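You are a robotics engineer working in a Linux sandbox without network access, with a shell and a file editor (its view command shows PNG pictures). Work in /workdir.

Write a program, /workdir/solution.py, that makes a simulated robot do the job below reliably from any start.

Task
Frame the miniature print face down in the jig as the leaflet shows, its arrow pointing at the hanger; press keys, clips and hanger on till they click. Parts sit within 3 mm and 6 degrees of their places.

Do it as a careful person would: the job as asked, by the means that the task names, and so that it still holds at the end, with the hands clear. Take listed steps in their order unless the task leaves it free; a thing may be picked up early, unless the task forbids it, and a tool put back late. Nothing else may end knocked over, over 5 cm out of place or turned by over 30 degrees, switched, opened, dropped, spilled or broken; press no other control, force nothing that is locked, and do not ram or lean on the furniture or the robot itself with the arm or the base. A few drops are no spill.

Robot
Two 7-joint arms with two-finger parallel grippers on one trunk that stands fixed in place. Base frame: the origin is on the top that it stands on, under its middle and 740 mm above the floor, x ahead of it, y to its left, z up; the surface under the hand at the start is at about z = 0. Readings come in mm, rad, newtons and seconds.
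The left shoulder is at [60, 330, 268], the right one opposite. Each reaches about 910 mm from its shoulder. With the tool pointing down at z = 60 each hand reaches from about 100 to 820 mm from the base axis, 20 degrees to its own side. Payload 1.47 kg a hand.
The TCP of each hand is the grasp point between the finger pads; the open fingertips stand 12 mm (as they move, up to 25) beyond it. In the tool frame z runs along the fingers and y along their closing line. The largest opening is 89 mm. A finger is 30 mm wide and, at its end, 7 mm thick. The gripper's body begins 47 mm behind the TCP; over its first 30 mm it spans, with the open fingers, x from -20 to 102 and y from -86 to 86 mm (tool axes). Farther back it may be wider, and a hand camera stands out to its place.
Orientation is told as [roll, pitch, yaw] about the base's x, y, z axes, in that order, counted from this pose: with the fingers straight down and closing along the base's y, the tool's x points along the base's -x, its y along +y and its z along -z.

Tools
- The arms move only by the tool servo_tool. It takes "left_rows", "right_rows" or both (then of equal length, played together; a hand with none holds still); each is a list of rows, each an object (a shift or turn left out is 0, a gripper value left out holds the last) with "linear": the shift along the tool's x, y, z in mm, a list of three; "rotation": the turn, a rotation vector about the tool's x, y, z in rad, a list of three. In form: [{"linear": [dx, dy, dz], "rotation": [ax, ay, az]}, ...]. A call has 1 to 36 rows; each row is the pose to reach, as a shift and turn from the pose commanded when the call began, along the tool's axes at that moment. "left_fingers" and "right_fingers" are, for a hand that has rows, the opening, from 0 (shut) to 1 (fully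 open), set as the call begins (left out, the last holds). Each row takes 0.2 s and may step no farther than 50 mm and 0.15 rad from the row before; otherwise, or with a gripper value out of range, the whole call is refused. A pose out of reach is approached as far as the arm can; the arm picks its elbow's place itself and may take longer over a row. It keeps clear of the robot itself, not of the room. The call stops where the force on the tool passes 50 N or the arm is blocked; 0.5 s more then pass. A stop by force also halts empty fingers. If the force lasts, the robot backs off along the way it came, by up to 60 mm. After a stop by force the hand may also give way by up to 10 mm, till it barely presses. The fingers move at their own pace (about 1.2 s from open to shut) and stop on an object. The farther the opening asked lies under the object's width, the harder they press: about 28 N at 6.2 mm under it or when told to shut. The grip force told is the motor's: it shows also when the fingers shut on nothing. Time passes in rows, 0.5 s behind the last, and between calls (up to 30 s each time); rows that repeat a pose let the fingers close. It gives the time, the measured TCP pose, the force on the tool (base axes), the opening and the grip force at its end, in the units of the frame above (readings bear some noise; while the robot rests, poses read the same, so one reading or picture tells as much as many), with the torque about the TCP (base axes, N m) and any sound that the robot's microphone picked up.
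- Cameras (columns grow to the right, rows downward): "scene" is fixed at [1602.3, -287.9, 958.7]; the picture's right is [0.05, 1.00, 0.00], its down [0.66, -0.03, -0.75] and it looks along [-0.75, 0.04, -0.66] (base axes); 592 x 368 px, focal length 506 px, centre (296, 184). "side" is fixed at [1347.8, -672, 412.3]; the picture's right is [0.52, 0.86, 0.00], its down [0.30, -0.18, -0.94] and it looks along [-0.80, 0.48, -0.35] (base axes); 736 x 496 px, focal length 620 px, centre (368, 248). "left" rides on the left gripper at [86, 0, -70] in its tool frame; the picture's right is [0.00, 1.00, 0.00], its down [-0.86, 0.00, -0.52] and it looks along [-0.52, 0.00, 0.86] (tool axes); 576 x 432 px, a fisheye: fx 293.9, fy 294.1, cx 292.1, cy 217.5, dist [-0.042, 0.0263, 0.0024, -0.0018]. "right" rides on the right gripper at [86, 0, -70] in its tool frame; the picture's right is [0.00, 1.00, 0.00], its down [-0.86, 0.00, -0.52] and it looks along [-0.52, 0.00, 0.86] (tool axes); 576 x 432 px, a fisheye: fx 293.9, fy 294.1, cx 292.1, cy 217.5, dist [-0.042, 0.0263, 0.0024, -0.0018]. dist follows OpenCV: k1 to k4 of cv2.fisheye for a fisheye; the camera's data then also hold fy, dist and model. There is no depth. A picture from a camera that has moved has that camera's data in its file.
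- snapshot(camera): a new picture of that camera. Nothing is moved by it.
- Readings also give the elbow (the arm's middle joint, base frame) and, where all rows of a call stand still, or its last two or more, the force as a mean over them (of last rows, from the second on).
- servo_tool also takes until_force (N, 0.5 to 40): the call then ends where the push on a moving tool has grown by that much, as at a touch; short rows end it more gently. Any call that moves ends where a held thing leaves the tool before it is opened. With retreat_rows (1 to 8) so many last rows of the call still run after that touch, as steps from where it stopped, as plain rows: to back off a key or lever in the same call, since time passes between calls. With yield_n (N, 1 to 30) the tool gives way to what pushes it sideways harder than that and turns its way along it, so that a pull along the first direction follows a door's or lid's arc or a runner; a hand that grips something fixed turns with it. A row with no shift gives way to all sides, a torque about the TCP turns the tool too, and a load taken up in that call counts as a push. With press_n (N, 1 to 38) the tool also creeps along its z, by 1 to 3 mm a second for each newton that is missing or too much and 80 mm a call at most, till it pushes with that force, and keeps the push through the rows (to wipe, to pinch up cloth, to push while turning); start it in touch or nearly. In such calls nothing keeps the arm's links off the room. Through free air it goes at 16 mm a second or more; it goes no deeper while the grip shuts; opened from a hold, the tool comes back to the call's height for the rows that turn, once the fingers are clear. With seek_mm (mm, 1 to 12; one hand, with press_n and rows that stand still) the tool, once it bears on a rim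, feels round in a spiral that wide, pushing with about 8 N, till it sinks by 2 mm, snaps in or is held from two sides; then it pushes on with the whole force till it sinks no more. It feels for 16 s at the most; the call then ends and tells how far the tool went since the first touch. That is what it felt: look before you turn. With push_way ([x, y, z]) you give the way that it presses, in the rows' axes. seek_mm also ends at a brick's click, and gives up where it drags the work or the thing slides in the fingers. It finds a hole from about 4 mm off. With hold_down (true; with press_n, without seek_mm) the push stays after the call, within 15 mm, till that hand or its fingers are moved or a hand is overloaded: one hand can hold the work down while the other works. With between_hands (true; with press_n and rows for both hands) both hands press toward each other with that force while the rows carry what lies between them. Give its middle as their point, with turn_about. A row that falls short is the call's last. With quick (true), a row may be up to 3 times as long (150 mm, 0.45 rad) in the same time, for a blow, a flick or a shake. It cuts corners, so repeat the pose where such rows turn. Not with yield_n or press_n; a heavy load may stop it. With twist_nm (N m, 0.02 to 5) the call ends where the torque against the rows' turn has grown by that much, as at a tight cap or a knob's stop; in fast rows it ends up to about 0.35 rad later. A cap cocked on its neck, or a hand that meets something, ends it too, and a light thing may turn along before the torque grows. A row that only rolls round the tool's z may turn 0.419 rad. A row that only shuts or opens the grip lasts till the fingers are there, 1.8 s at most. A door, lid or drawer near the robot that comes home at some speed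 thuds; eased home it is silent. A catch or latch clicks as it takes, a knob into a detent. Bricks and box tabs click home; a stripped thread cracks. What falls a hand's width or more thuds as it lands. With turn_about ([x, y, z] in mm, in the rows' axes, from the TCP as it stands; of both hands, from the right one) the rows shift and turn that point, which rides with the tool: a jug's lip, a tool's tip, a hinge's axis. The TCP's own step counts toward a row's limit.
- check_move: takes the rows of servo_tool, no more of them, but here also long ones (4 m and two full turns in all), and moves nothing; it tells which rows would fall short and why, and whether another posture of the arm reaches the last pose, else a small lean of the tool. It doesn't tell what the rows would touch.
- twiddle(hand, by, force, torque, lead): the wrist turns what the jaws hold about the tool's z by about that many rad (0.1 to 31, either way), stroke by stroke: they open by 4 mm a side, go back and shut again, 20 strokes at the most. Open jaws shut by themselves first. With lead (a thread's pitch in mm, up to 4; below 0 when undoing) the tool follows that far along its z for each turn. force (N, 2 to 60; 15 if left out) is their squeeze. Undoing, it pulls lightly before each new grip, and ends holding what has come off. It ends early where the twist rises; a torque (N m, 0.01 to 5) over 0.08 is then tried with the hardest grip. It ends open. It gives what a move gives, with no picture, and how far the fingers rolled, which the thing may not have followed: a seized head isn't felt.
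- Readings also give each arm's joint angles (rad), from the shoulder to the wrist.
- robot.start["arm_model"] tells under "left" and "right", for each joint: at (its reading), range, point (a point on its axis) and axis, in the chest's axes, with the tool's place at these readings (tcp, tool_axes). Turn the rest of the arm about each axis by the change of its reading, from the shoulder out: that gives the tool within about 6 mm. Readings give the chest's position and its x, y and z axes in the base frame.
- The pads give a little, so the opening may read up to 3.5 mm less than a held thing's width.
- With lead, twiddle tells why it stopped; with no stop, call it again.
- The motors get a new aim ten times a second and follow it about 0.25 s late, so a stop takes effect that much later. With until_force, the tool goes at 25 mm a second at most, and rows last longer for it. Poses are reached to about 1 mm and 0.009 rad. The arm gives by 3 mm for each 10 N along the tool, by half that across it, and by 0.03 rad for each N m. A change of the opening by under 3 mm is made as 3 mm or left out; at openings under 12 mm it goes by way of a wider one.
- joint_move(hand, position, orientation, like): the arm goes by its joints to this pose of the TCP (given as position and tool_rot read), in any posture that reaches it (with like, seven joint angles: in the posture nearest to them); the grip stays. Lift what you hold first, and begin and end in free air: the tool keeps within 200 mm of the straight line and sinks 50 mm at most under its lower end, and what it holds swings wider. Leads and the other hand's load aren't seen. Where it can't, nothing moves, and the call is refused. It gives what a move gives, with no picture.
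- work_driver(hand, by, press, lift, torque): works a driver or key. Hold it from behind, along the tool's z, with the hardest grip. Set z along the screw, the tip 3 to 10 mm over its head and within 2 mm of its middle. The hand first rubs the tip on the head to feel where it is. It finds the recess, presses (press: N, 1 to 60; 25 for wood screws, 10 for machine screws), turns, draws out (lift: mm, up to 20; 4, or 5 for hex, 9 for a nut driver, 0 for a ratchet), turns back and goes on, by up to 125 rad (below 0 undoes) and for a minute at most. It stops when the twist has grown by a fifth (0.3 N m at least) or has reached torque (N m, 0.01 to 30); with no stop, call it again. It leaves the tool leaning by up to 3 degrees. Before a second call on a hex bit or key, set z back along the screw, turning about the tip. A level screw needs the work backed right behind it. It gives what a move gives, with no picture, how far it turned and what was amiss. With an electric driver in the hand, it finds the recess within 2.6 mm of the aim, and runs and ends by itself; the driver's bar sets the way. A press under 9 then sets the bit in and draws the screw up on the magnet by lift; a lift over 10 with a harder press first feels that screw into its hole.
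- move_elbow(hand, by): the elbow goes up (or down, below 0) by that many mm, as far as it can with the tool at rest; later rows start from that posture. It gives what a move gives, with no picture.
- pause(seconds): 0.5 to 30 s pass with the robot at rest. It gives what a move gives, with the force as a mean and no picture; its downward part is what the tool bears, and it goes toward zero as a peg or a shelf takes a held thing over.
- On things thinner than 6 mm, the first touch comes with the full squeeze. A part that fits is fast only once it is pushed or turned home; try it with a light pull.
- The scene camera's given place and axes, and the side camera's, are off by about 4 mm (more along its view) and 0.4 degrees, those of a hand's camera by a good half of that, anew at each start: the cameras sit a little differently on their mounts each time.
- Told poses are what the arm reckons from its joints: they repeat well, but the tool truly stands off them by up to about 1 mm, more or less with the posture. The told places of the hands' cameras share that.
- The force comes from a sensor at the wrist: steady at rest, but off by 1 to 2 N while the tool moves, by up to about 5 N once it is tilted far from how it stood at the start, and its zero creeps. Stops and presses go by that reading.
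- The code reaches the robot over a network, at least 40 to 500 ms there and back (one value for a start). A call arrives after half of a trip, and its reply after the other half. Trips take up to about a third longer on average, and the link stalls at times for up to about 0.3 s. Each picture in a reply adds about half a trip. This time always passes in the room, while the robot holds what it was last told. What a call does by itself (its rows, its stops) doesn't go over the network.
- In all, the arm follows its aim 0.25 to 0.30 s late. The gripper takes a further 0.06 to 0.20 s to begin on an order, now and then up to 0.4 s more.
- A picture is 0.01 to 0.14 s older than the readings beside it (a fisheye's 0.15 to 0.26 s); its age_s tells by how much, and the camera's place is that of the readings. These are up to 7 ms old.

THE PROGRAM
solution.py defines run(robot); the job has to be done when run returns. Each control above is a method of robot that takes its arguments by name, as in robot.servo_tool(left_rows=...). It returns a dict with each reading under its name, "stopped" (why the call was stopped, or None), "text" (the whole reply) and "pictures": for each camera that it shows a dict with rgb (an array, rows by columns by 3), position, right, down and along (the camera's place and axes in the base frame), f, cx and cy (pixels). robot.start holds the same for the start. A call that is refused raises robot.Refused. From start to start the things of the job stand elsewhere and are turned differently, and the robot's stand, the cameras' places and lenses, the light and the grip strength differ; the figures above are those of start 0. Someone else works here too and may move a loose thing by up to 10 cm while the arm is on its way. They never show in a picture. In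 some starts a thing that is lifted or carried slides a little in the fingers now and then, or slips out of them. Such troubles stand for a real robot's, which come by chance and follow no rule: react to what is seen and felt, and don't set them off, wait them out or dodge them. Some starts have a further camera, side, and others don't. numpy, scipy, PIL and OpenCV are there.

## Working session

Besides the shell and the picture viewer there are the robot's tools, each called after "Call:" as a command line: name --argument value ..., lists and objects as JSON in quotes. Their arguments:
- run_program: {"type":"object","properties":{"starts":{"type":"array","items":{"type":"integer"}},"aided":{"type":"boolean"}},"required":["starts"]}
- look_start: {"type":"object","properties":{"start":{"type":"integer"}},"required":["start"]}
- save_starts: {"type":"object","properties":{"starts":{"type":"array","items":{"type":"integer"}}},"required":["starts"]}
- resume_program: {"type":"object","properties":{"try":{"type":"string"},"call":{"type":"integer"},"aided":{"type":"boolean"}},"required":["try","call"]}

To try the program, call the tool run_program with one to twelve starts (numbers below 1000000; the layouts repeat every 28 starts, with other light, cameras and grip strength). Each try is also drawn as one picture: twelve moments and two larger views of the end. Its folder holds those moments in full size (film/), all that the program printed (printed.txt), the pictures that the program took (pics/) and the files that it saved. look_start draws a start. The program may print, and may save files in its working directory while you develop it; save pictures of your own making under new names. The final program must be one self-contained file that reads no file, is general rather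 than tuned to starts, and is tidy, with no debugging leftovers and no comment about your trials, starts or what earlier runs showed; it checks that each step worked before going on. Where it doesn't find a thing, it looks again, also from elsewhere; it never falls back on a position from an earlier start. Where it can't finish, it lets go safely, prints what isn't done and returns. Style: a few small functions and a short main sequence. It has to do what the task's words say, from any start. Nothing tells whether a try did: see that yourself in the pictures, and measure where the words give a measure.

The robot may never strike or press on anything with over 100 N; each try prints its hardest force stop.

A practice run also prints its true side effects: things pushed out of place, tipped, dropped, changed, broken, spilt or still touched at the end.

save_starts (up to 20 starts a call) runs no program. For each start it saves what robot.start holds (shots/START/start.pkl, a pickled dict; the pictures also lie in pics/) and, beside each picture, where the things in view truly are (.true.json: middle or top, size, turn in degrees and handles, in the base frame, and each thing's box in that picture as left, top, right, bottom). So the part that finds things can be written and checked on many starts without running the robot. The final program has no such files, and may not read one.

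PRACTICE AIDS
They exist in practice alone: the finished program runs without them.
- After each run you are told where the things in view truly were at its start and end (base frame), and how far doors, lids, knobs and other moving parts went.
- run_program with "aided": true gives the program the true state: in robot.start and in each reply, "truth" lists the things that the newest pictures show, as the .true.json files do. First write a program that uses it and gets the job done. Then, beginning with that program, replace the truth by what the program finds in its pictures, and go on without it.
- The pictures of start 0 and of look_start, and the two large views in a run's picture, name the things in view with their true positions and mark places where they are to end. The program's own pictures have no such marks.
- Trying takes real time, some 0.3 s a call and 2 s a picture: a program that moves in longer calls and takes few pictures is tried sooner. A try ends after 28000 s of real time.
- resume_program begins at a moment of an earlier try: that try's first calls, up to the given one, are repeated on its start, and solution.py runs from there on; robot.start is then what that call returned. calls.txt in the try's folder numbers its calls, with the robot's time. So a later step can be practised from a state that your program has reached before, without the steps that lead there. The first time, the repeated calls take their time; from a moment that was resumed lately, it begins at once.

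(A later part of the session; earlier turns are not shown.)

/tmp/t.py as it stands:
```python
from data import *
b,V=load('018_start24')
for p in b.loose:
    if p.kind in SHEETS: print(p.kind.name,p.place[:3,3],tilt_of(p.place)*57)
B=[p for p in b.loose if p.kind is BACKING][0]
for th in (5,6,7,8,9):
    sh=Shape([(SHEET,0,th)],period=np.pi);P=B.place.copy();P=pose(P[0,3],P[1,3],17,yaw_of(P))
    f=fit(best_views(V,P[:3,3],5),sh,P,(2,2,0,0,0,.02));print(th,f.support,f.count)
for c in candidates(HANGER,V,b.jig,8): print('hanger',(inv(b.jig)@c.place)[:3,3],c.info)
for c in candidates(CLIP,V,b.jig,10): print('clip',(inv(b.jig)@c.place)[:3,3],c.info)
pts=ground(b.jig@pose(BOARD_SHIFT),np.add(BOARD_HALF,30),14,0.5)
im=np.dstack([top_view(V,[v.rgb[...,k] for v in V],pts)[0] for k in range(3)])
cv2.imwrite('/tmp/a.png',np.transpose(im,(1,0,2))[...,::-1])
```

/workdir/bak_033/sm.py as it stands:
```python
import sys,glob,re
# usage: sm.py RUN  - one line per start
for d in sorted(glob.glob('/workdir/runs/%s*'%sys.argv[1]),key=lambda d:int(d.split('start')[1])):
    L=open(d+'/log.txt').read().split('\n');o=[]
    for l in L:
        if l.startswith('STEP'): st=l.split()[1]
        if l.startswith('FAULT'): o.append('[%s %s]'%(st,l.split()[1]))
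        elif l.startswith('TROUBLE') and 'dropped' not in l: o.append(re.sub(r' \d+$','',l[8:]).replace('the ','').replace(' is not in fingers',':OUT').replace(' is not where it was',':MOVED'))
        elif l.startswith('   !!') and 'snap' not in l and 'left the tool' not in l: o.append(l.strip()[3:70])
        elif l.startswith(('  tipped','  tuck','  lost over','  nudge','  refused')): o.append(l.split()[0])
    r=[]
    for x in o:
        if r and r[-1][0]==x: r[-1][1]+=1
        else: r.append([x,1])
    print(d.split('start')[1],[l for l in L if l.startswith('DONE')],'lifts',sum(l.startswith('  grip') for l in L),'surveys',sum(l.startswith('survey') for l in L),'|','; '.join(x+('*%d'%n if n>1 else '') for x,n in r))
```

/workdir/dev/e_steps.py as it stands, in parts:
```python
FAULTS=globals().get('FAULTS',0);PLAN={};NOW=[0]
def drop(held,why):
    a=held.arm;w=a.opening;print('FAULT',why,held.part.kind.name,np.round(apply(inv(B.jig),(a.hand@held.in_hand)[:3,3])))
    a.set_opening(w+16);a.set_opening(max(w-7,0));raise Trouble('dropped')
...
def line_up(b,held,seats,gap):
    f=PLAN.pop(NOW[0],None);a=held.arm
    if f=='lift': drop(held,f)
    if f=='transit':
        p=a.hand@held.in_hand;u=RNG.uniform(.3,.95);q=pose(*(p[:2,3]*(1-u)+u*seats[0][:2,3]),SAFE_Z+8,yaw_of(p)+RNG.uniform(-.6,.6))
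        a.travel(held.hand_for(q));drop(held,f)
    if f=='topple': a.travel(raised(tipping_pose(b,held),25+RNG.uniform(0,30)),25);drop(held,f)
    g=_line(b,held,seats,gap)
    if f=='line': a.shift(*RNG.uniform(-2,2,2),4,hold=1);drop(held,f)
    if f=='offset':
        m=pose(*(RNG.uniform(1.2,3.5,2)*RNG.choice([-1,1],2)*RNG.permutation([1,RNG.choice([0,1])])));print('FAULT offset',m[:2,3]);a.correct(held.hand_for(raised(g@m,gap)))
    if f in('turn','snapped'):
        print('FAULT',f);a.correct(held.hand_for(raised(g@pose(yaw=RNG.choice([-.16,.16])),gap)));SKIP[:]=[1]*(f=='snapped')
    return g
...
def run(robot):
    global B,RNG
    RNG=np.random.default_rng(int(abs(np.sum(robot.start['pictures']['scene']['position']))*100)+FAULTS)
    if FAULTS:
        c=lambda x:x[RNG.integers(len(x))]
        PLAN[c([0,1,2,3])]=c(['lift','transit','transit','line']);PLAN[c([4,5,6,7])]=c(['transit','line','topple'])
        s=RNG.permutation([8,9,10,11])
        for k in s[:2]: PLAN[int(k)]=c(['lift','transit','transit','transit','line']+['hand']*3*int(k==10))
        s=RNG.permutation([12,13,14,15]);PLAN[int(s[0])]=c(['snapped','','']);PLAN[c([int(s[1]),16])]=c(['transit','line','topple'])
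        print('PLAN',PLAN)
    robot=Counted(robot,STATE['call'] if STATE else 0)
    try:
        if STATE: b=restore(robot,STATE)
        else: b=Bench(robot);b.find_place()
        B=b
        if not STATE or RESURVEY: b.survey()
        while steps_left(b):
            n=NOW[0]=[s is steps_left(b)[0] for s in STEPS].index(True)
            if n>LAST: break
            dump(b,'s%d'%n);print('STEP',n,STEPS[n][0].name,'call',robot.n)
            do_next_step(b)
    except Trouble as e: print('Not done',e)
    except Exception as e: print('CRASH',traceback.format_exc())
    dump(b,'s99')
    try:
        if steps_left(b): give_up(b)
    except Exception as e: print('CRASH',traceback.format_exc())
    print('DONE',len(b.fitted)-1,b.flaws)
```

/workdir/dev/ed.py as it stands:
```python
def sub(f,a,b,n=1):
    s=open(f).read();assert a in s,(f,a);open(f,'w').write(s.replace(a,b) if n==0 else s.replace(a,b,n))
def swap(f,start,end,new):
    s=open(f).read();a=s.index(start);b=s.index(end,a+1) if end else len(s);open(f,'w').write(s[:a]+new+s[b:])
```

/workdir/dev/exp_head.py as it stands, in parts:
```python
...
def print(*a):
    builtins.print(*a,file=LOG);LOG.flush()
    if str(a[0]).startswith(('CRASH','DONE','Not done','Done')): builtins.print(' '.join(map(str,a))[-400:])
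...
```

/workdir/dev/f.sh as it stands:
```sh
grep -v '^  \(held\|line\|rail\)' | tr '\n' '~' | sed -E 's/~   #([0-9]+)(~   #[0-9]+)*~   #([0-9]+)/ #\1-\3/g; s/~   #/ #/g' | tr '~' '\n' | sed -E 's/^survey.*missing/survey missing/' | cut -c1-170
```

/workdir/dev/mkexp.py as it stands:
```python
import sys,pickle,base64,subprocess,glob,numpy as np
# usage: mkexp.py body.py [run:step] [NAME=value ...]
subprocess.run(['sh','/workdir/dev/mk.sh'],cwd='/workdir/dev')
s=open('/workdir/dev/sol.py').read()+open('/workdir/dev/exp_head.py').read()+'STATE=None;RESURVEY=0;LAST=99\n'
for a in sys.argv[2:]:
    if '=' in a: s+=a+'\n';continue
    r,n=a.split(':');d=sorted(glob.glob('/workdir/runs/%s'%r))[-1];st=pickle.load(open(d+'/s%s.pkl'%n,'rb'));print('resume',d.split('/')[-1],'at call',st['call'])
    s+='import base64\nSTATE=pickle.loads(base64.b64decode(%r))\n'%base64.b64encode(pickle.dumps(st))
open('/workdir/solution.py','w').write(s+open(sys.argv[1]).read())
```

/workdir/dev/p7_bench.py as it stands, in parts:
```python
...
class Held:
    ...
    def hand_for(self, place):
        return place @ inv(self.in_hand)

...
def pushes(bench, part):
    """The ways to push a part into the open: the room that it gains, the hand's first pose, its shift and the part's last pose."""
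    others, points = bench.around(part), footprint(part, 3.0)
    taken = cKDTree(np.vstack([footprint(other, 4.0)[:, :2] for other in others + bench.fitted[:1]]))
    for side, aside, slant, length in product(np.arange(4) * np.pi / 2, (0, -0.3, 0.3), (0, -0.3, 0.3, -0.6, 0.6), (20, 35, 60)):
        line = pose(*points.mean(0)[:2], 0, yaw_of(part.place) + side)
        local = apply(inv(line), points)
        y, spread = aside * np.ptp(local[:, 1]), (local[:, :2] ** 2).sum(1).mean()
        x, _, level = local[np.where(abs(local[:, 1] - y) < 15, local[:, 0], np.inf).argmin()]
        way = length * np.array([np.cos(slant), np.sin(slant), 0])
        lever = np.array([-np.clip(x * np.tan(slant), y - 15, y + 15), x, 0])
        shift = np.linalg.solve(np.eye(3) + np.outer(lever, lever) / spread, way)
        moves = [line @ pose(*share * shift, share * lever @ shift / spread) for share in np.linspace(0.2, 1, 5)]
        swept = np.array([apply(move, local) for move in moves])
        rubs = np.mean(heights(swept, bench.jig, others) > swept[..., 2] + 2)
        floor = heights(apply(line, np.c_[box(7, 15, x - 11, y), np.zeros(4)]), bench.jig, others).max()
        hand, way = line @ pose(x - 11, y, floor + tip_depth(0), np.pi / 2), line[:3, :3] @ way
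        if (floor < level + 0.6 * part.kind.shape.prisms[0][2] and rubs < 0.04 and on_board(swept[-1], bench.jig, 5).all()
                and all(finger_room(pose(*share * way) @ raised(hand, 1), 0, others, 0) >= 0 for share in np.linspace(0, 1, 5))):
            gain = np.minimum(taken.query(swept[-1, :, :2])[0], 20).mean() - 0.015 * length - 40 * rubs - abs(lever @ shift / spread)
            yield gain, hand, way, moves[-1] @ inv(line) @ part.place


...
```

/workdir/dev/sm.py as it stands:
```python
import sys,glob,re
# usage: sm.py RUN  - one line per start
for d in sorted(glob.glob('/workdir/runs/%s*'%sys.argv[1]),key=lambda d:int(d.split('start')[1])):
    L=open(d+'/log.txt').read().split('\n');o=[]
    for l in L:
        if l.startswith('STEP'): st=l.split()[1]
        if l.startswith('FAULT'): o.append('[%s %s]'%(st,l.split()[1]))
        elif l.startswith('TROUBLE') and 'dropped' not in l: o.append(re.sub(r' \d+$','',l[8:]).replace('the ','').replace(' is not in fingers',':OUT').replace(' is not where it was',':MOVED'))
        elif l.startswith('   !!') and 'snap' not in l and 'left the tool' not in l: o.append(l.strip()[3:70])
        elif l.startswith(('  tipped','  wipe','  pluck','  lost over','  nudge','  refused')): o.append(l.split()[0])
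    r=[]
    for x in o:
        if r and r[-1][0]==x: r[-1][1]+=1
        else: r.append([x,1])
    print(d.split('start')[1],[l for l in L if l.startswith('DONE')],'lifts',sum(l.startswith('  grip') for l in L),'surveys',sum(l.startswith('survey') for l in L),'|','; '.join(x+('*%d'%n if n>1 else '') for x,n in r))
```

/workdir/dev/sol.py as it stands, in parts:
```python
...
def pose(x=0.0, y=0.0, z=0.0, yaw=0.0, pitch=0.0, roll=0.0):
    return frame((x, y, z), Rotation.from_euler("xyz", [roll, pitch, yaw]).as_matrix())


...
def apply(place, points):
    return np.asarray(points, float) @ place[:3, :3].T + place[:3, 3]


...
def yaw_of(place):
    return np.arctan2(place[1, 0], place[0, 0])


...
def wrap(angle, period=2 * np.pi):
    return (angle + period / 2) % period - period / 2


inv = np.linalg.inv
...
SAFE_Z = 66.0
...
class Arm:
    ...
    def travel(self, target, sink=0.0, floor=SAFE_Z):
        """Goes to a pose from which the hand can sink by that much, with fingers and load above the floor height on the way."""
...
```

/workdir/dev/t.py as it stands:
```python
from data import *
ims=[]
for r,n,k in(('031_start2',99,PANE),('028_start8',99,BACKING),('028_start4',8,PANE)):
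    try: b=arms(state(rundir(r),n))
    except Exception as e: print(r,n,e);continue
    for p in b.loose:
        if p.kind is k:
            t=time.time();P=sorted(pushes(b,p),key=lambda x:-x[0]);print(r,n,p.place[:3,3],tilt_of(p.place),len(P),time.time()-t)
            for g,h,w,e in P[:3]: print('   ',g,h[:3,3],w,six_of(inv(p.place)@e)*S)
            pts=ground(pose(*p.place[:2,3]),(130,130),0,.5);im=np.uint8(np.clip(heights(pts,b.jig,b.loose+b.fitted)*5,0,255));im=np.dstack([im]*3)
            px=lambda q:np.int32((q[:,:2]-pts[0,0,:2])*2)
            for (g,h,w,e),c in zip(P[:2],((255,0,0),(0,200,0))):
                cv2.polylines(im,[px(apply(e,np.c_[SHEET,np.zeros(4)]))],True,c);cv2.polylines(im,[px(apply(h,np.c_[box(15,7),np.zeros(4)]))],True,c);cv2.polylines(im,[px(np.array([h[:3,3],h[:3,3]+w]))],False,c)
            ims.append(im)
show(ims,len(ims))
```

View /tmp/a.png

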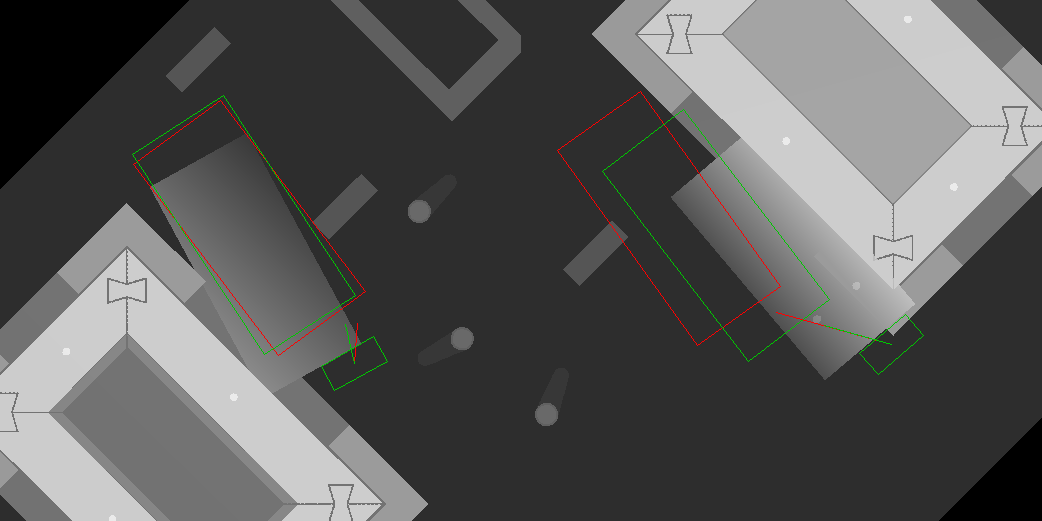

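```bash
cd /workdir/dev; python3 - <<'E'
from ed import *
sub('p7_bench.py','''            gain = np.minimum(taken.query(swept[-1, :, :2])[0], 20).mean() - 0.015 * length - 40 * rubs - abs(lever @ shift / spread)
''','''            gaps = taken.query(swept[-1, :, :2])[0]
            gain = np.minimum(gaps, 20).mean() + min(gaps[abs(local[:, :2]).max(1) < 30].min(), 13) / 2 - 0.015 * length - 40 * rubs
''')
sub('e_steps.py',"    if f=='topple'","""    if f=='edge':
        p=a.hand@held.in_hand;U=np.linspace(0,1,50)[:,None];Q=p[:2,3]*(1-U)+U*seats[0][:2,3];J=abs(apply(inv(b.jig),np.c_[Q,0*U]))[:,:2]
        i=np.argmax((J<np.array([106.7,74.1])+RNG.uniform(-12,25)*min(1,held.part.kind.shape.radius/40)).all(1))
        a.travel(held.hand_for(pose(*Q[i],SAFE_Z+2,yaw_of(p)+U[i,0]*wrap(yaw_of(seats[0])-yaw_of(p),np.pi))));drop(held,f)
    if f=='topple'""")
sub('e_steps.py',"        print('PLAN',PLAN)","""        if FAULTS>=10:
            PLAN.clear()
            for k in(c([0,1,2,3]),8,9,10,11,c([12,13,14,15]),16): PLAN[k]='edge'
            PLAN[c([4,5,6,7])]=c(['line','line','edge'])
        print('PLAN',PLAN)""")
E
python3 mkexp.py e_steps.py FAULTS=10; python3 t.py
```

```text
031_start2 99 [ 574.49 -361.41   17.57] 0.1957560818485452 36 3.260493516921997
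    21.108058268142894 [ 621.51 -309.52   34.  ] [  5.58 -59.74   0.  ] [-49.06  -8.92   4.44  -1.33  -4.54 -23.87]
    20.924105450887943 [ 621.51 -309.52   34.  ] [ -7.19 -34.25   0.  ] [-33.26  -2.33   2.3   -0.42  -1.43  -7.49]
    19.74342863964613 [ 621.51 -309.52   34.  ] [  3.25 -34.85   0.  ] [-28.62  -5.2    2.59  -0.78  -2.65 -13.92]
028_start8 99 [ 497.82 -171.17   18.59] 0.38533169539488377 10 1.2524807453155518
    17.46680045764099 [ 553.25 -128.95   56.  ] [-57.86 -15.9    0.  ] [-51.94  27.21  10.8   -0.02  -1.74   4.29]
    16.658335209564772 [ 553.25 -128.95   56.  ] [-33.75  -9.27   0.  ] [-30.3   15.87   6.3   -0.01  -1.01   2.5 ]
    15.518421105697156 [ 541.78 -119.26   34.  ] [-57.86 -15.9    0.  ] [-53.2   18.52   7.27  -0.06  -5.28  13.02]
```

Call:
run_program --starts '[2,5,19,1,6,12,21,23]'

```text
start 2: the program ran to its end; ended at 2784 s after 1524 calls; force stops 0; side effects: none; picture: runs/034_start2/film.png
truly, at the start (base frame, mm): short frame rail middle [738.0, -546.0, 21.0], turned 37.0 degrees; long frame rail middle [786.0, -417.0, 21.0], turned -34.0 degrees; short frame rail middle [259.0, -9.0, 21.0], turned 48.0 degrees; long frame rail middle [405.0, -55.0, 21.0], turned 135.0 degrees; clear pane middle [580.0, -424.0, 18.0], turned 135.0 degrees; window mat middle [647.0, -491.0, 18.0], turned 135.0 degrees; miniature print middle [368.0, -212.0, 18.0], turned 135.0 degrees; backing board middle [301.0, -145.0, 23.0], turned 135.0 degrees; butterfly key middle [763.0, -283.0, 16.0], turned 120.0 degrees; butterfly key middle [893.0, -413.0, 16.0], turned 57.0 degrees; butterfly key middle [477.0, -63.0, 16.0], turned -63.0 degrees; butterfly key middle [369.0, -92.0, 16.0], turned -38.0 degrees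; brass clip middle [667.0, -316.0, 15.0], turned 62.0 degrees; brass clip middle [660.0, -391.0, 15.0], turned -134.0 degrees; brass clip middle [602.0, -96.0, 15.0], turned -136.0 degrees; brass clip middle [522.0, -127.0, 15.0], turned -45.0 degrees
truly, at the end (base frame, mm): short frame rail middle [478.0, -313.0, 35.0], turned -45.0 degrees; long frame rail middle [501.0, -233.0, 35.0], turned -135.0 degrees; short frame rail middle [582.0, -210.0, 35.0], turned 135.0 degrees; long frame rail middle [559.0, -290.0, 35.0], turned 45.0 degrees; clear pane middle [616.0, -326.0, 10.0], turned 135.0 degrees; window mat middle [647.0, -491.0, 18.0], turned 135.0 degrees; miniature print middle [368.0, -212.0, 18.0], turned 135.0 degrees; backing board middle [301.0, -145.0, 23.0], turned 135.0 degrees; butterfly key middle [507.0, -345.0, 34.0], turned -43.0 degrees; butterfly key middle [446.0, -285.0, 34.0], turned 46.0 degrees; butterfly key middle [553.0, -178.0, 34.0], turned 134.0 degrees; butterfly key middle [614.0, -238.0, 34.0], turned -133.0 degrees; brass clip middle [634.0, -150.0, 15.0], turned 61.0 degrees; brass clip middle [660.0, -391.0, 15.0], turned -134.0 degrees; brass clip middle [603.0, -96.0, 15.0], turned -136.0 degrees; brass clip middle [517.0, -117.0, 15.0], turned -39.0 degrees
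Not done no pane can be got at
DONE 8 []

start 5: the program ran to its end; ended at 1560 s after 881 calls; force stops 0; side effects: none; picture: runs/034_start5/film.png
truly, at the start (base frame, mm): short frame rail middle [744.0, -571.0, 21.0], turned 161.0 degrees; long frame rail middle [737.0, -387.0, 21.0], turned 135.0 degrees; short frame rail middle [243.0, -104.0, 21.0], turned 32.0 degrees; long frame rail middle [405.0, -55.0, 21.0], turned 135.0 degrees; clear pane middle [580.0, -424.0, 18.0], turned 135.0 degrees; window mat middle [647.0, -491.0, 18.0], turned 135.0 degrees; miniature print middle [368.0, -212.0, 18.0], turned 135.0 degrees; backing board middle [318.0, -167.0, 23.0], turned -11.0 degrees; butterfly key middle [530.0, -106.0, 16.0], turned 143.0 degrees; butterfly key middle [742.0, -331.0, 16.0], turned 53.0 degrees; butterfly key middle [646.0, -122.0, 16.0], turned 162.0 degrees; butterfly key middle [664.0, -203.0, 16.0], turned -159.0 degrees; brass clip middle [679.0, -157.0, 15.0], turned 20.0 degrees; brass clip middle [795.0, -317.0, 15.0], turned 112.0 degrees; brass clip middle [471.0, -30.0, 15.0], turned 12.0 degrees; brass clip middle [437.0, 8.0, 15.0], turned -127.0 degrees
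truly, at the end (base frame, mm): short frame rail middle [478.0, -313.0, 35.0], turned -45.0 degrees; long frame rail middle [501.0, -233.0, 35.0], turned -135.0 degrees; short frame rail middle [583.0, -210.0, 35.0], turned 135.0 degrees; long frame rail middle [559.0, -290.0, 35.0], turned 45.0 degrees; clear pane middle [558.0, -347.0, 27.0], turned 137.0 degrees; window mat middle [647.0, -491.0, 18.0], turned 135.0 degrees; miniature print middle [368.0, -213.0, 18.0], turned 136.0 degrees; backing board middle [317.0, -167.0, 23.0], turned -11.0 degrees; butterfly key middle [615.0, -239.0, 34.0], turned -135.0 degrees; butterfly key middle [446.0, -285.0, 34.0], turned 44.0 degrees; butterfly key middle [507.0, -346.0, 34.0], turned -44.0 degrees; butterfly key middle [554.0, -178.0, 34.0], turned 135.0 degrees; brass clip middle [679.0, -157.0, 15.0], turned 20.0 degrees; brass clip middle [795.0, -317.0, 15.0], turned 112.0 degrees; brass clip middle [471.0, -30.0, 15.0], turned 12.0 degrees; brass clip middle [437.0, 8.0, 15.0], turned -127.0 degrees
Not done the fingers met something beside the pane
DONE 8 []

start 19: the program ran to its end; ended at 2677 s after 1194 calls; force stops 0; side effects: none; picture: runs/034_start19/film.png
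truly, at the start (base frame, mm): short frame rail middle [719.0, -556.0, 21.0], turned 20.0 degrees; long frame rail middle [750.0, -393.0, 21.0], turned 126.0 degrees; short frame rail middle [255.0, -48.0, 21.0], turned -16.0 degrees; long frame rail middle [405.0, -55.0, 21.0], turned 135.0 degrees; clear pane middle [580.0, -424.0, 18.0], turned 135.0 degrees; window mat middle [647.0, -491.0, 18.0], turned 135.0 degrees; miniature print middle [368.0, -212.0, 18.0], turned 135.0 degrees; backing board middle [301.0, -145.0, 23.0], turned 135.0 degrees; butterfly key middle [767.0, -283.0, 16.0], turned 89.0 degrees; butterfly key middle [699.0, -194.0, 16.0], turned 99.0 degrees; butterfly key middle [475.0, -165.0, 16.0], turned 139.0 degrees; butterfly key middle [519.0, 2.0, 16.0], turned 103.0 degrees; brass clip middle [884.0, -431.0, 15.0], turned -49.0 degrees; brass clip middle [666.0, -260.0, 15.0], turned 135.0 degrees; brass clip middle [438.0, 73.0, 15.0], turned -53.0 degrees; brass clip middle [520.0, -90.0, 15.0], turned -129.0 degrees
truly, at the end (base frame, mm): short frame rail middle [478.0, -313.0, 35.0], turned -45.0 degrees; long frame rail middle [501.0, -233.0, 35.0], turned -135.0 degrees; short frame rail middle [583.0, -210.0, 35.0], turned 135.0 degrees; long frame rail middle [560.0, -290.0, 35.0], turned 45.0 degrees; clear pane middle [558.0, -383.0, 10.0], turned 136.0 degrees; window mat middle [647.0, -491.0, 18.0], turned 135.0 degrees; miniature print middle [368.0, -212.0, 18.0], turned 135.0 degrees; backing board middle [420.0, -29.0, 15.0], turned 135.0 degrees; butterfly key middle [615.0, -238.0, 34.0], turned 45.0 degrees; butterfly key middle [507.0, -345.0, 34.0], turned -44.0 degrees; butterfly key middle [446.0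, -284.0, 34.0], turned 135.0 degrees; butterfly key middle [554.0, -178.0, 34.0], turned -45.0 degrees; brass clip middle [884.0, -431.0, 15.0], turned -49.0 degrees; brass clip middle [666.0, -260.0, 15.0], turned 135.0 degrees; brass clip middle [438.0, 73.0, 15.0], turned -53.0 degrees; brass clip middle [520.0, -90.0, 15.0], turned -129.0 degrees
Not done no pane is in sight and free
DONE 8 ["a key didn't click"]

start 1: the program ran to its end; ended at 2481 s after 1066 calls; force stops 0; side effects: none; picture: runs/034_start1/film.png
truly, at the start (base frame, mm): short frame rail middle [718.0, -537.0, 21.0], turned 45.0 degrees; long frame rail middle [737.0, -387.0, 21.0], turned 135.0 degrees; short frame rail middle [225.0, -65.0, 21.0], turned -49.0 degrees; long frame rail middle [339.0, -10.0, 21.0], turned 133.0 degrees; clear pane middle [580.0, -424.0, 18.0], turned 135.0 degrees; window mat middle [647.0, -491.0, 18.0], turned 135.0 degrees; miniature print middle [368.0, -212.0, 20.0], turned 135.0 degrees; backing board middle [322.0, -162.0, 21.0], turned 35.0 degrees; butterfly key middle [684.0, -207.0, 16.0], turned 35.0 degrees; butterfly key middle [659.0, -155.0, 16.0], turned 66.0 degrees; butterfly key middle [550.0, -49.0, 16.0], turned 97.0 degrees; butterfly key middle [462.0, -54.0, 16.0], turned 61.0 degrees; brass clip middle [743.0, -325.0, 15.0], turned 176.0 degrees; brass clip middle [826.0, -355.0, 15.0], turned -58.0 degrees; brass clip middle [381.0, 23.0, 15.0], turned -1.0 degrees; brass clip middle [602.0, -113.0, 15.0], turned 97.0 degrees
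truly, at the end (base frame, mm): short frame rail middle [478.0, -313.0, 35.0], turned -45.0 degrees; long frame rail middle [501.0, -233.0, 35.0], turned -135.0 degrees; short frame rail middle [582.0, -210.0, 35.0], turned 135.0 degrees; long frame rail middle [559.0, -290.0, 35.0], turned 45.0 degrees; clear pane middle [554.0, -387.0, 10.0], turned 135.0 degrees; window mat middle [647.0, -491.0, 18.0], turned 135.0 degrees; miniature print middle [368.0, -211.0, 18.0], turned 135.0 degrees; backing board middle [424.0, -79.0, 15.0], turned 35.0 degrees; butterfly key middle [554.0, -178.0, 34.0], turned -45.0 degrees; butterfly key middle [614.0, -238.0, 34.0], turned 46.0 degrees; butterfly key middle [446.0, -285.0, 34.0], turned 45.0 degrees; butterfly key middle [507.0, -345.0, 34.0], turned -45.0 degrees; brass clip middle [743.0, -325.0, 15.0], turned 176.0 degrees; brass clip middle [826.0, -355.0, 15.0], turned -58.0 degrees; brass clip middle [381.0, 23.0, 15.0], turned -1.0 degrees; brass clip middle [602.0, -113.0, 15.0], turned 97.0 degrees
Not done no pane is in sight and free
DONE 8 []

start 6: the program ran to its end; ended at 1472 s after 744 calls; force stops 0; side effects: none; picture: runs/034_start6/film.png
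truly, at the start (base frame, mm): short frame rail middle [689.0, -537.0, 21.0], turned -132.0 degrees; long frame rail middle [715.0, -397.0, 21.0], turned 119.0 degrees; short frame rail middle [255.0, -21.0, 21.0], turned 125.0 degrees; long frame rail middle [405.0, -55.0, 21.0], turned 135.0 degrees; clear pane middle [580.0, -424.0, 18.0], turned 135.0 degrees; window mat middle [647.0, -491.0, 18.0], turned 135.0 degrees; miniature print middle [368.0, -212.0, 18.0], turned 135.0 degrees; backing board middle [381.0, -187.0, 25.0], turned 132.0 degrees; butterfly key middle [694.0, -281.0, 16.0], turned -62.0 degrees; butterfly key middle [595.0, -109.0, 16.0], turned 151.0 degrees; butterfly key middle [499.0, -20.0, 16.0], turned -47.0 degrees; butterfly key middle [217.0, -81.0, 16.0], turned 117.0 degrees; brass clip middle [749.0, -568.0, 15.0], turned -108.0 degrees; brass clip middle [879.0, -382.0, 15.0], turned 48.0 degrees; brass clip middle [464.0, 4.0, 15.0], turned 135.0 degrees; brass clip middle [332.0, 47.0, 15.0], turned 129.0 degrees
truly, at the end (base frame, mm): short frame rail middle [479.0, -313.0, 35.0], turned -45.0 degrees; long frame rail middle [559.0, -289.0, 35.0], turned 45.0 degrees; short frame rail middle [582.0, -208.0, 35.0], turned 136.0 degrees; long frame rail middle [502.0, -232.0, 35.0], turned -135.0 degrees; clear pane middle [549.0, -374.0, 23.0], turned 141.0 degrees; window mat middle [647.0, -491.0, 18.0], turned 135.0 degrees; miniature print middle [368.0, -212.0, 18.0], turned 135.0 degrees; backing board middle [381.0, -187.0, 25.0], turned 132.0 degrees; butterfly key middle [508.0, -344.0, 34.0], turned 136.0 degrees; butterfly key middle [614.0, -236.0, 34.0], turned 45.0 degrees; butterfly key middle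 [553.0, -176.0, 34.0], turned 136.0 degrees; butterfly key middle [447.0, -284.0, 34.0], turned 45.0 degrees; brass clip middle [749.0, -567.0, 15.0], turned -108.0 degrees; brass clip middle [879.0, -382.0, 15.0], turned 48.0 degrees; brass clip middle [464.0, 4.0, 15.0], turned 135.0 degrees; brass clip middle [332.0, 47.0, 15.0], turned 129.0 degrees
Not done the pane is not in the fingers
DONE 8 []

start 12: the program ran to its end; ended at 1974 s after 1062 calls; force stops 0; side effects: none; picture: runs/034_start12/film.png
truly, at the start (base frame, mm): short frame rail middle [739.0, -507.0, 21.0], turned -77.0 degrees; long frame rail middle [702.0, -352.0, 21.0], turned 135.0 degrees; short frame rail middle [216.0, -49.0, 21.0], turned -1.0 degrees; long frame rail middle [369.0, -19.0, 21.0], turned 135.0 degrees; clear pane middle [545.0, -389.0, 18.0], turned 135.0 degrees; window mat middle [612.0, -456.0, 18.0], turned 135.0 degrees; miniature print middle [332.0, -177.0, 18.0], turned 135.0 degrees; backing board middle [315.0, -105.0, 20.0], turned -56.0 degrees; butterfly key middle [712.0, -239.0, 16.0], turned 8.0 degrees; butterfly key middle [861.0, -343.0, 16.0], turned -144.0 degrees; butterfly key middle [434.0, 10.0, 16.0], turned -130.0 degrees; butterfly key middle [590.0, -113.0, 16.0], turned -174.0 degrees; brass clip middle [755.0, -312.0, 15.0], turned 25.0 degrees; brass clip middle [616.0, -336.0, 15.0], turned -169.0 degrees; brass clip middle [650.0, -170.0, 15.0], turned 151.0 degrees; brass clip middle [417.0, 56.0, 15.0], turned -179.0 degrees
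truly, at the end (base frame, mm): short frame rail middle [443.0, -278.0, 35.0], turned -45.0 degrees; long frame rail middle [524.0, -255.0, 35.0], turned 45.0 degrees; short frame rail middle [547.0, -175.0, 35.0], turned 135.0 degrees; long frame rail middle [466.0, -198.0, 35.0], turned -135.0 degrees; clear pane middle [606.0, -274.0, 10.0], turned -45.0 degrees; window mat middle [612.0, -456.0, 18.0], turned 135.0 degrees; miniature print middle [332.0, -177.0, 18.0], turned 135.0 degrees; backing board middle [313.0, -100.0, 21.0], turned -61.0 degrees; butterfly key middle [518.0, -143.0, 34.0], turned -46.0 degrees; butterfly key middle [579.0, -203.0, 34.0], turned -135.0 degrees; butterfly key middle [411.0, -249.0, 34.0], turned -135.0 degrees; butterfly key middle [472.0, -310.0, 34.0], turned 135.0 degrees; brass clip middle [755.0, -312.0, 15.0], turned 25.0 degrees; brass clip middle [653.0, -330.0, 15.0], turned -169.0 degrees; brass clip middle [650.0, -170.0, 15.0], turned 151.0 degrees; brass clip middle [417.0, 56.0, 15.0], turned -179.0 degrees
Not done the backing is not in the fingers
DONE 8 []

start 21: the program ran to its end; ended at 2849 s after 1328 calls; force stops 0; side effects: none; picture: runs/034_start21/film.png
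truly, at the start (base frame, mm): short frame rail middle [698.0, -557.0, 21.0], turned -135.0 degrees; long frame rail middle [821.0, -338.0, 21.0], turned -44.0 degrees; short frame rail middle [215.0, -59.0, 21.0], turned 45.0 degrees; long frame rail middle [405.0, -55.0, 21.0], turned 135.0 degrees; clear pane middle [580.0, -424.0, 18.0], turned 135.0 degrees; window mat middle [647.0, -491.0, 18.0], turned 135.0 degrees; miniature print middle [368.0, -212.0, 18.0], turned 135.0 degrees; backing board middle [315.0, -101.0, 22.0], turned -179.0 degrees; butterfly key middle [692.0, -309.0, 16.0], turned -9.0 degrees; butterfly key middle [653.0, -145.0, 16.0], turned 142.0 degrees; butterfly key middle [493.0, -142.0, 16.0], turned 112.0 degrees; butterfly key middle [588.0, -89.0, 16.0], turned -120.0 degrees; brass clip middle [753.0, -492.0, 15.0], turned 25.0 degrees; brass clip middle [777.0, -355.0, 15.0], turned 41.0 degrees; brass clip middle [615.0, -123.0, 15.0], turned 5.0 degrees; brass clip middle [409.0, 100.0, 15.0], turned -16.0 degrees
truly, at the end (base frame, mm): short frame rail middle [479.0, -313.0, 35.0], turned -45.0 degrees; long frame rail middle [502.0, -233.0, 35.0], turned -135.0 degrees; short frame rail middle [582.0, -210.0, 35.0], turned 135.0 degrees; long frame rail middle [559.0, -290.0, 35.0], turned 45.0 degrees; clear pane middle [580.0, -424.0, 18.0], turned 135.0 degrees; window mat middle [647.0, -491.0, 18.0], turned 135.0 degrees; miniature print middle [368.0, -212.0, 18.0], turned 135.0 degrees; backing board middle [422.0, -56.0, 15.0], turned -180.0 degrees; butterfly key middle [614.0, -238.0, 34.0], turned 45.0 degrees; butterfly key middle [508.0, -345.0, 34.0], turned -45.0 degrees; butterfly key middle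 [447.0, -284.0, 35.0], turned 45.0 degrees; butterfly key middle [553.0, -178.0, 34.0], turned 135.0 degrees; brass clip middle [753.0, -492.0, 15.0], turned 25.0 degrees; brass clip middle [777.0, -355.0, 15.0], turned 41.0 degrees; brass clip middle [615.0, -123.0, 15.0], turned 5.0 degrees; brass clip middle [409.0, 100.0, 15.0], turned -16.0 degrees
Not done no key is in sight and free
DONE 7 []

start 23: the program ran to its end; ended at 3395 s after 1527 calls; force stops 0; side effects: none; picture: runs/034_start23/film.png
truly, at the start (base frame, mm): short frame rail middle [698.0, -557.0, 21.0], turned -135.0 degrees; long frame rail middle [823.0, -445.0, 21.0], turned -57.0 degrees; short frame rail middle [242.0, -62.0, 21.0], turned -96.0 degrees; long frame rail middle [480.0, -54.0, 21.0], turned -137.0 degrees; clear pane middle [580.0, -424.0, 18.0], turned 135.0 degrees; window mat middle [647.0, -491.0, 18.0], turned 135.0 degrees; miniature print middle [368.0, -212.0, 18.0], turned 135.0 degrees; backing board middle [387.0, 23.0, 21.0], turned -179.0 degrees; butterfly key middle [500.0, -131.0, 16.0], turned 145.0 degrees; butterfly key middle [452.0, -149.0, 16.0], turned -60.0 degrees; butterfly key middle [596.0, -98.0, 16.0], turned 81.0 degrees; butterfly key middle [610.0, -327.0, 16.0], turned -96.0 degrees; brass clip middle [697.0, -368.0, 15.0], turned -39.0 degrees; brass clip middle [739.0, -266.0, 15.0], turned 12.0 degrees; brass clip middle [464.0, 4.0, 15.0], turned 135.0 degrees; brass clip middle [531.0, -88.0, 15.0], turned -82.0 degrees
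truly, at the end (base frame, mm): short frame rail middle [478.0, -313.0, 35.0], turned -45.0 degrees; long frame rail middle [501.0, -233.0, 35.0], turned -135.0 degrees; short frame rail middle [582.0, -210.0, 35.0], turned 135.0 degrees; long frame rail middle [559.0, -290.0, 35.0], turned 45.0 degrees; clear pane middle [592.0, -348.0, 10.0], turned 136.0 degrees; window mat middle [647.0, -491.0, 18.0], turned 135.0 degrees; miniature print middle [368.0, -212.0, 18.0], turned 135.0 degrees; backing board middle [387.0, 23.0, 21.0], turned -179.0 degrees; butterfly key middle [614.0, -238.0, 34.0], turned -135.0 degrees; butterfly key middle [554.0, -178.0, 34.0], turned 135.0 degrees; butterfly key middle [446.0, -284.0, 34.0], turned 45.0 degrees; butterfly key middle [507.0, -345.0, 34.0], turned 135.0 degrees; brass clip middle [697.0, -368.0, 15.0], turned -39.0 degrees; brass clip middle [739.0, -266.0, 15.0], turned 12.0 degrees; brass clip middle [464.0, 4.0, 15.0], turned 135.0 degrees; brass clip middle [531.0, -88.0, 15.0], turned -82.0 degrees
Not done no pane can be got at
DONE 8 []
```

```bash
cd /workdir/dev; python3 sm.py 034; for s in 2 23; do echo == $s; awk '/^STEP 8/,0' ../runs/034_start$s/log.txt | grep -v '^gone\|examine' | sh f.sh | head -24; done
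```

```text
1 ['DONE 8 []'] lifts 12 surveys 21 | long rail:MOVED; [2 edge]; [6 line]; lost; [8 edge]; nudge; wipe; nudge; wipe; nudge; wipe; nudge; wipe; nudge; wipe; no pane can be got at; nudge; wipe; nudge; wipe; nudge; wipe; no pane can be got at; nudge; wipe; nudge; wipe; nudge; wipe; no pane is in sight and free*3
2 ['DONE 8 []'] lifts 18 surveys 31 | [1 edge]; short rail:OUT*2; refused; [7 line]; lost; [8 edge]; nudge; wipe; nudge; wipe; nudge; wipe; nudge; wipe; no pane can be got at; nudge; wipe; nudge; wipe; nudge; wipe; nudge; wipe; no pane can be got at; nudge; wipe; nudge; wipe; nudge; wipe; nudge; wipe; no pane can be got at; nudge; wipe; nudge; wipe; nudge; wipe; no pane can be got at; nudge; wipe; nudge; wipe; nudge; wipe; nudge; wipe; no pane can be got at
5 ['DONE 8 []'] lifts 14 surveys 12 | [0 edge]; right arm was stopped on its way; key:MOVED; [7 line]; lost; key stands too high to be pressed; pluck; [8 edge]; fingers met something beside pane*5
6 ['DONE 8 []'] lifts 15 surveys 11 | long rail:MOVED; [1 edge]; [4 line]; lost; [8 edge]; nudge; wipe; pane:OUT*2; nudge; wipe; fingers met something beside pane; pane:OUT*2
12 ['DONE 8 []'] lifts 20 surveys 17 | [1 edge]; short rail:MOVED; [5 line]; lost; key stands too high to be pressed; backing:OUT; [8 edge]; nudge; wipe; nudge; wipe; nudge; wipe; no pane can be got at; nudge; wipe; backing:OUT*4
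19 ['DONE 8 ["a key didn\'t click"]'] lifts 18 surveys 15 | [2 edge]; refused; tipped; [4 line]; lost; key stands too high to be pressed; pluck; key:OUT; refused; [8 edge]; nudge; wipe; no pane is in sight and free*2; nudge; wipe; no pane is in sight and free*3
21 ['DONE 7 []'] lifts 13 surveys 10 | [0 edge]; key:OUT; [7 line]; lost; key stands too high to be pressed; no key is in sight and free*5
23 ['DONE 8 []'] lifts 15 surveys 29 | [1 edge]; key:OUT; [5 edge]; [8 edge]; nudge; wipe; nudge; wipe; nudge; wipe; pane can't be got at; nudge; wipe; nudge; wipe; nudge; wipe; nudge; wipe; no pane can be got at; nudge; wipe; nudge; wipe; nudge; wipe; nudge; wipe; no pane can be got at; nudge; wipe; nudge; wipe; nudge; wipe; nudge; wipe; no pane can be got at; nudge; wipe; nudge; wipe; nudge; wipe; nudge; wipe; no pane can be got at
== 2
STEP 8 pane call 508 #112
  pick pane support 0.87 [-0.42  0.13 -0.15  0.  ] cost 0.0 tilt 0.0 width 55 twist -0.007
  grip 54.8 17.5 [0.17 0.03 0.05] twist -0.005 #113
FAULT edge pane [-47. -89.  59.]
TROUBLE dropped 522 #114
  lost at [ 560.26 -359.     67.63] #115-124
survey missing []
  nudge pane 15.856713783493328 [ 557.52 -362.21   15.82] [52.51 29.04  0.  ]
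  wipe [52.72 28.85  8.3 ] [52.51 29.04  0.  ] None #125-134
survey missing [] #135
  pick clip support 0.92 [ 0.08 -0.26  0.01  0.02] cost 0.0 tilt 0.0 width 12 twist -0.497
  grip 12.5 28.0 [-0.19  0.37  0.19] twist -0.457 #136
  spot 2.3169040514978594
  put down [  91. -132.] -0.16580554471667597 #137-146
survey missing []
  nudge pane 22.65618934519533 [ 592.98 -344.99    9.  ] [30.98 16.29  0.  ]
  wipe [10.56  5.42  1.3 ] [30.98 16.29  0.  ] stopped in row 5 (right hand): the force on the tool changed by as much as was asked; the commanded pose now lies on the ro
survey missing []
  nudge pane 22.9735333893008 [ 597.82 -341.86   12.26] [31.06 16.14  0.  ]
  wipe [8.56 4.36 1.3 ] [31.06 16.14  0.  ] stopped in row 4 (right hand): the force on the tool changed by as much as was asked; the commanded pose now lies on the row's
survey missing []
  nudge pane 21.044810805394206 [ 597.49 -337.55    9.  ] [30.98 16.29  0.  ]
  wipe [31.16 15.97  1.1 ] [30.98 16.29  0.  ] None #167-176
survey missing []
== 23
STEP 8 pane call 530 #122
  pick pane support 0.93 [-0.64 -0.2  -0.32  0.  ] cost 0.0 tilt 0.0 width 55 twist -0.007
  grip 54.8 17.6 [ 0.33  0.3  -0.08] twist -0.005 #123
FAULT edge pane [-37. -71.  59.]
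TROUBLE dropped 544 #124
  lost at [ 554.98 -338.     67.49] #125-134
survey missing ['hanger']
  nudge pane 19.288210202352122 [ 569.64 -356.23   12.34] [52.13 29.71  0.  ]
  wipe [51.85 29.76  6.6 ] [52.13 29.71  0.  ] None #135-144
survey missing ['hanger']
  nudge pane 23.409273173362628 [ 577.45 -360.25    9.  ] [52.82 28.46  0.  ]
  wipe [53.3  27.15  1.4 ] [52.82 28.46  0.  ] None #145-154
survey missing ['hanger']
  nudge pane 23.34977394471094 [ 578.6  -359.27    9.  ] [52.82 28.46  0.  ]
  wipe [6.06 2.58 1.5 ] [52.82 28.46  0.  ] stopped in row 4 (right hand): the force on the tool changed by as much as was asked; the commanded pose now lies on the row's
survey missing ['hanger']
TROUBLE the pane can't be got at 694 #165-175
survey missing ['hanger']
  nudge pane 23.568082888776832 [ 577.24 -356.84    9.  ] [52.88 28.35  0.  ]
  wipe [53.72 27.74  1.5 ] [52.88 28.35  0.  ] None #176-185
survey missing ['hanger']
  nudge pane 23.363720063773695 [ 582.45 -357.72   11.3 ] [52.84 28.43  0.  ]
  wipe [53.05 27.32  1.6 ] [52.84 28.43  0.  ] None #186-195
survey missing ['hanger']
```

```bash
cd /workdir/dev; for s in 5 6 19 1 12; do echo == $s; awk '/^STEP 8/,0' ../runs/034_start$s/log.txt | grep -v '^gone\|examine' | sh f.sh | sed 1,4d | head -15; done
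```

```text
== 5
TROUBLE dropped 662 #157
  lost at [ 556.1  -345.27   67.99] #158-167
survey missing [] #168
  pick pane support 0.89 [-0.78  0.33  0.29 -0.  ] cost 15.4 tilt 0.3 width 55 twist 0.012
TROUBLE the fingers met something beside the pane 704 #169-179
survey missing [] #180
  pick pane support 0.82 [-0.28  0.52  0.32  0.01] cost 15.6 tilt 0.3 width 55 twist 0.0
TROUBLE the fingers met something beside the pane 747 #181-191
survey missing [] #192
  pick pane support 0.85 [-0.41  0.35  0.42 -0.  ] cost 15.8 tilt 0.3 width 55 twist -0.003
TROUBLE the fingers met something beside the pane 790 #193-203
survey missing [] #204
  pick pane support 0.88 [-0.5   0.09  0.35  0.  ] cost 15.4 tilt 0.3 width 55 twist 0.005
TROUBLE the fingers met something beside the pane 833 #205-215
survey missing [] #216
== 6
TROUBLE dropped 448 #102
  lost at [ 558.12 -350.93   67.95] #103-112
survey missing ['print']
  nudge pane 15.713361626244494 [ 559.26 -354.17   21.35] [51.29 31.13  0.  ]
  wipe [36.11 20.23  7.7 ] [51.29 31.13  0.  ] stopped in row 14 (right hand): the force on the tool changed by as much as was asked; the commanded pose now lies on the r
survey missing ['print'] #123
  pick pane support 0.85 [-0.57 -0.51  0.4  -0.  ] cost 16.2 tilt 0.3 width 55 twist 0.028
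  grip 53.6 1.8 [ 1.41 -1.98  2.43] twist 0.037
TROUBLE the pane is not in the fingers 529 #124
  lost at [ 596.68 -336.81   16.07] #125-134
survey missing ['print'] #135
  pick pane support 0.90 [ 0.06 -0.35  0.01 -0.  ] cost 19.2 tilt 0.3 width 55 twist 0.03
  grip 54.1 2.4 [ 1.32 -1.71  1.54] twist 0.042
TROUBLE the pane is not in the fingers 572 #136
  lost at [ 594.41 -336.44   16.79] #137-146
== 19
TROUBLE dropped 920 #212
  lost at [ 558.45 -354.24   67.78] #213-222
survey missing []
  nudge pane 22.99911195333972 [ 561.04 -358.92   20.49] [ -6.07 -34.47   0.  ]
  wipe [ -5.95 -34.41  -1.8 ] [ -6.07 -34.47   0.  ] None #223-232
survey missing ['pane']
TROUBLE no pane is in sight and free 994 #233-243
survey missing ['pane']
TROUBLE no pane is in sight and free 1030 #244-254
survey missing []
  nudge pane 22.8269711023394 [ 557.79 -383.17   15.36] [ -9.1  -17.81   0.  ]
  wipe [ -8.3  -17.27   1.1 ] [ -9.1  -17.81   0.  ] None #255-264
survey missing ['pane']
TROUBLE no pane is in sight and free 1104 #265-278
survey missing ['pane']
== 1
TROUBLE dropped 416 #93
  lost at [ 550.79 -328.17   68.16] #94-103
survey missing []
  nudge pane 20.83054808377906 [ 576.35 -349.71   19.23] [ -3.05 -59.92   0.  ]
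  wipe [ -2.18 -59.73   0.  ] [ -3.05 -59.92   0.  ] None #104-113
survey missing []
  nudge pane 22.6328931175163 [ 568.92 -372.18    9.59] [-15.49 -31.39   0.  ]
  wipe [-14.29 -30.58   0.2 ] [-15.49 -31.39   0.  ] None #114-123
survey missing []
  nudge pane 22.547551316937 [ 567.36 -374.47   12.67] [-15.68 -31.29   0.  ]
  wipe [-14.44 -30.33  -0.1 ] [-15.68 -31.29   0.  ] None #124-133
survey missing []
  nudge pane 23.231281394081446 [ 567.03 -374.43    9.  ] [ -8.99 -17.87   0.  ]
  wipe [ -8.17 -17.38   0.2 ] [ -8.99 -17.87   0.  ] None #134-143
survey missing []
== 12
TROUBLE dropped 649 #155
  lost at [ 517.3  -299.56   67.66] #156-165
survey missing [] #166
  pick clip support 0.79 [ 0.37 -0.83 -0.06  0.02] cost 1.8 tilt 0.5 width 12 twist -0.005
  grip 12.2 28.1 [-0.24 -0.23 -0.03] twist -0.084 #167
  spot 0.388357059430902
  put down [  43. -177.] -0.22761109728567952 #168-177
survey missing []
  nudge pane 26.2 [ 554.38 -331.98   14.18] [19.38  4.93  0.  ]
  wipe [19.92  5.18 -0.1 ] [19.38  4.93  0.  ] None #178-187
survey missing []
  nudge pane 26.2 [ 566.75 -322.26   15.12] [17.13 10.32  0.  ]
  wipe [17.63 10.71  0.1 ] [17.13 10.32  0.  ] None #188-197
survey missing []
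  nudge pane 26.2 [ 576.27 -305.53   14.27] [ -0.86 -19.98   0.  ]
```

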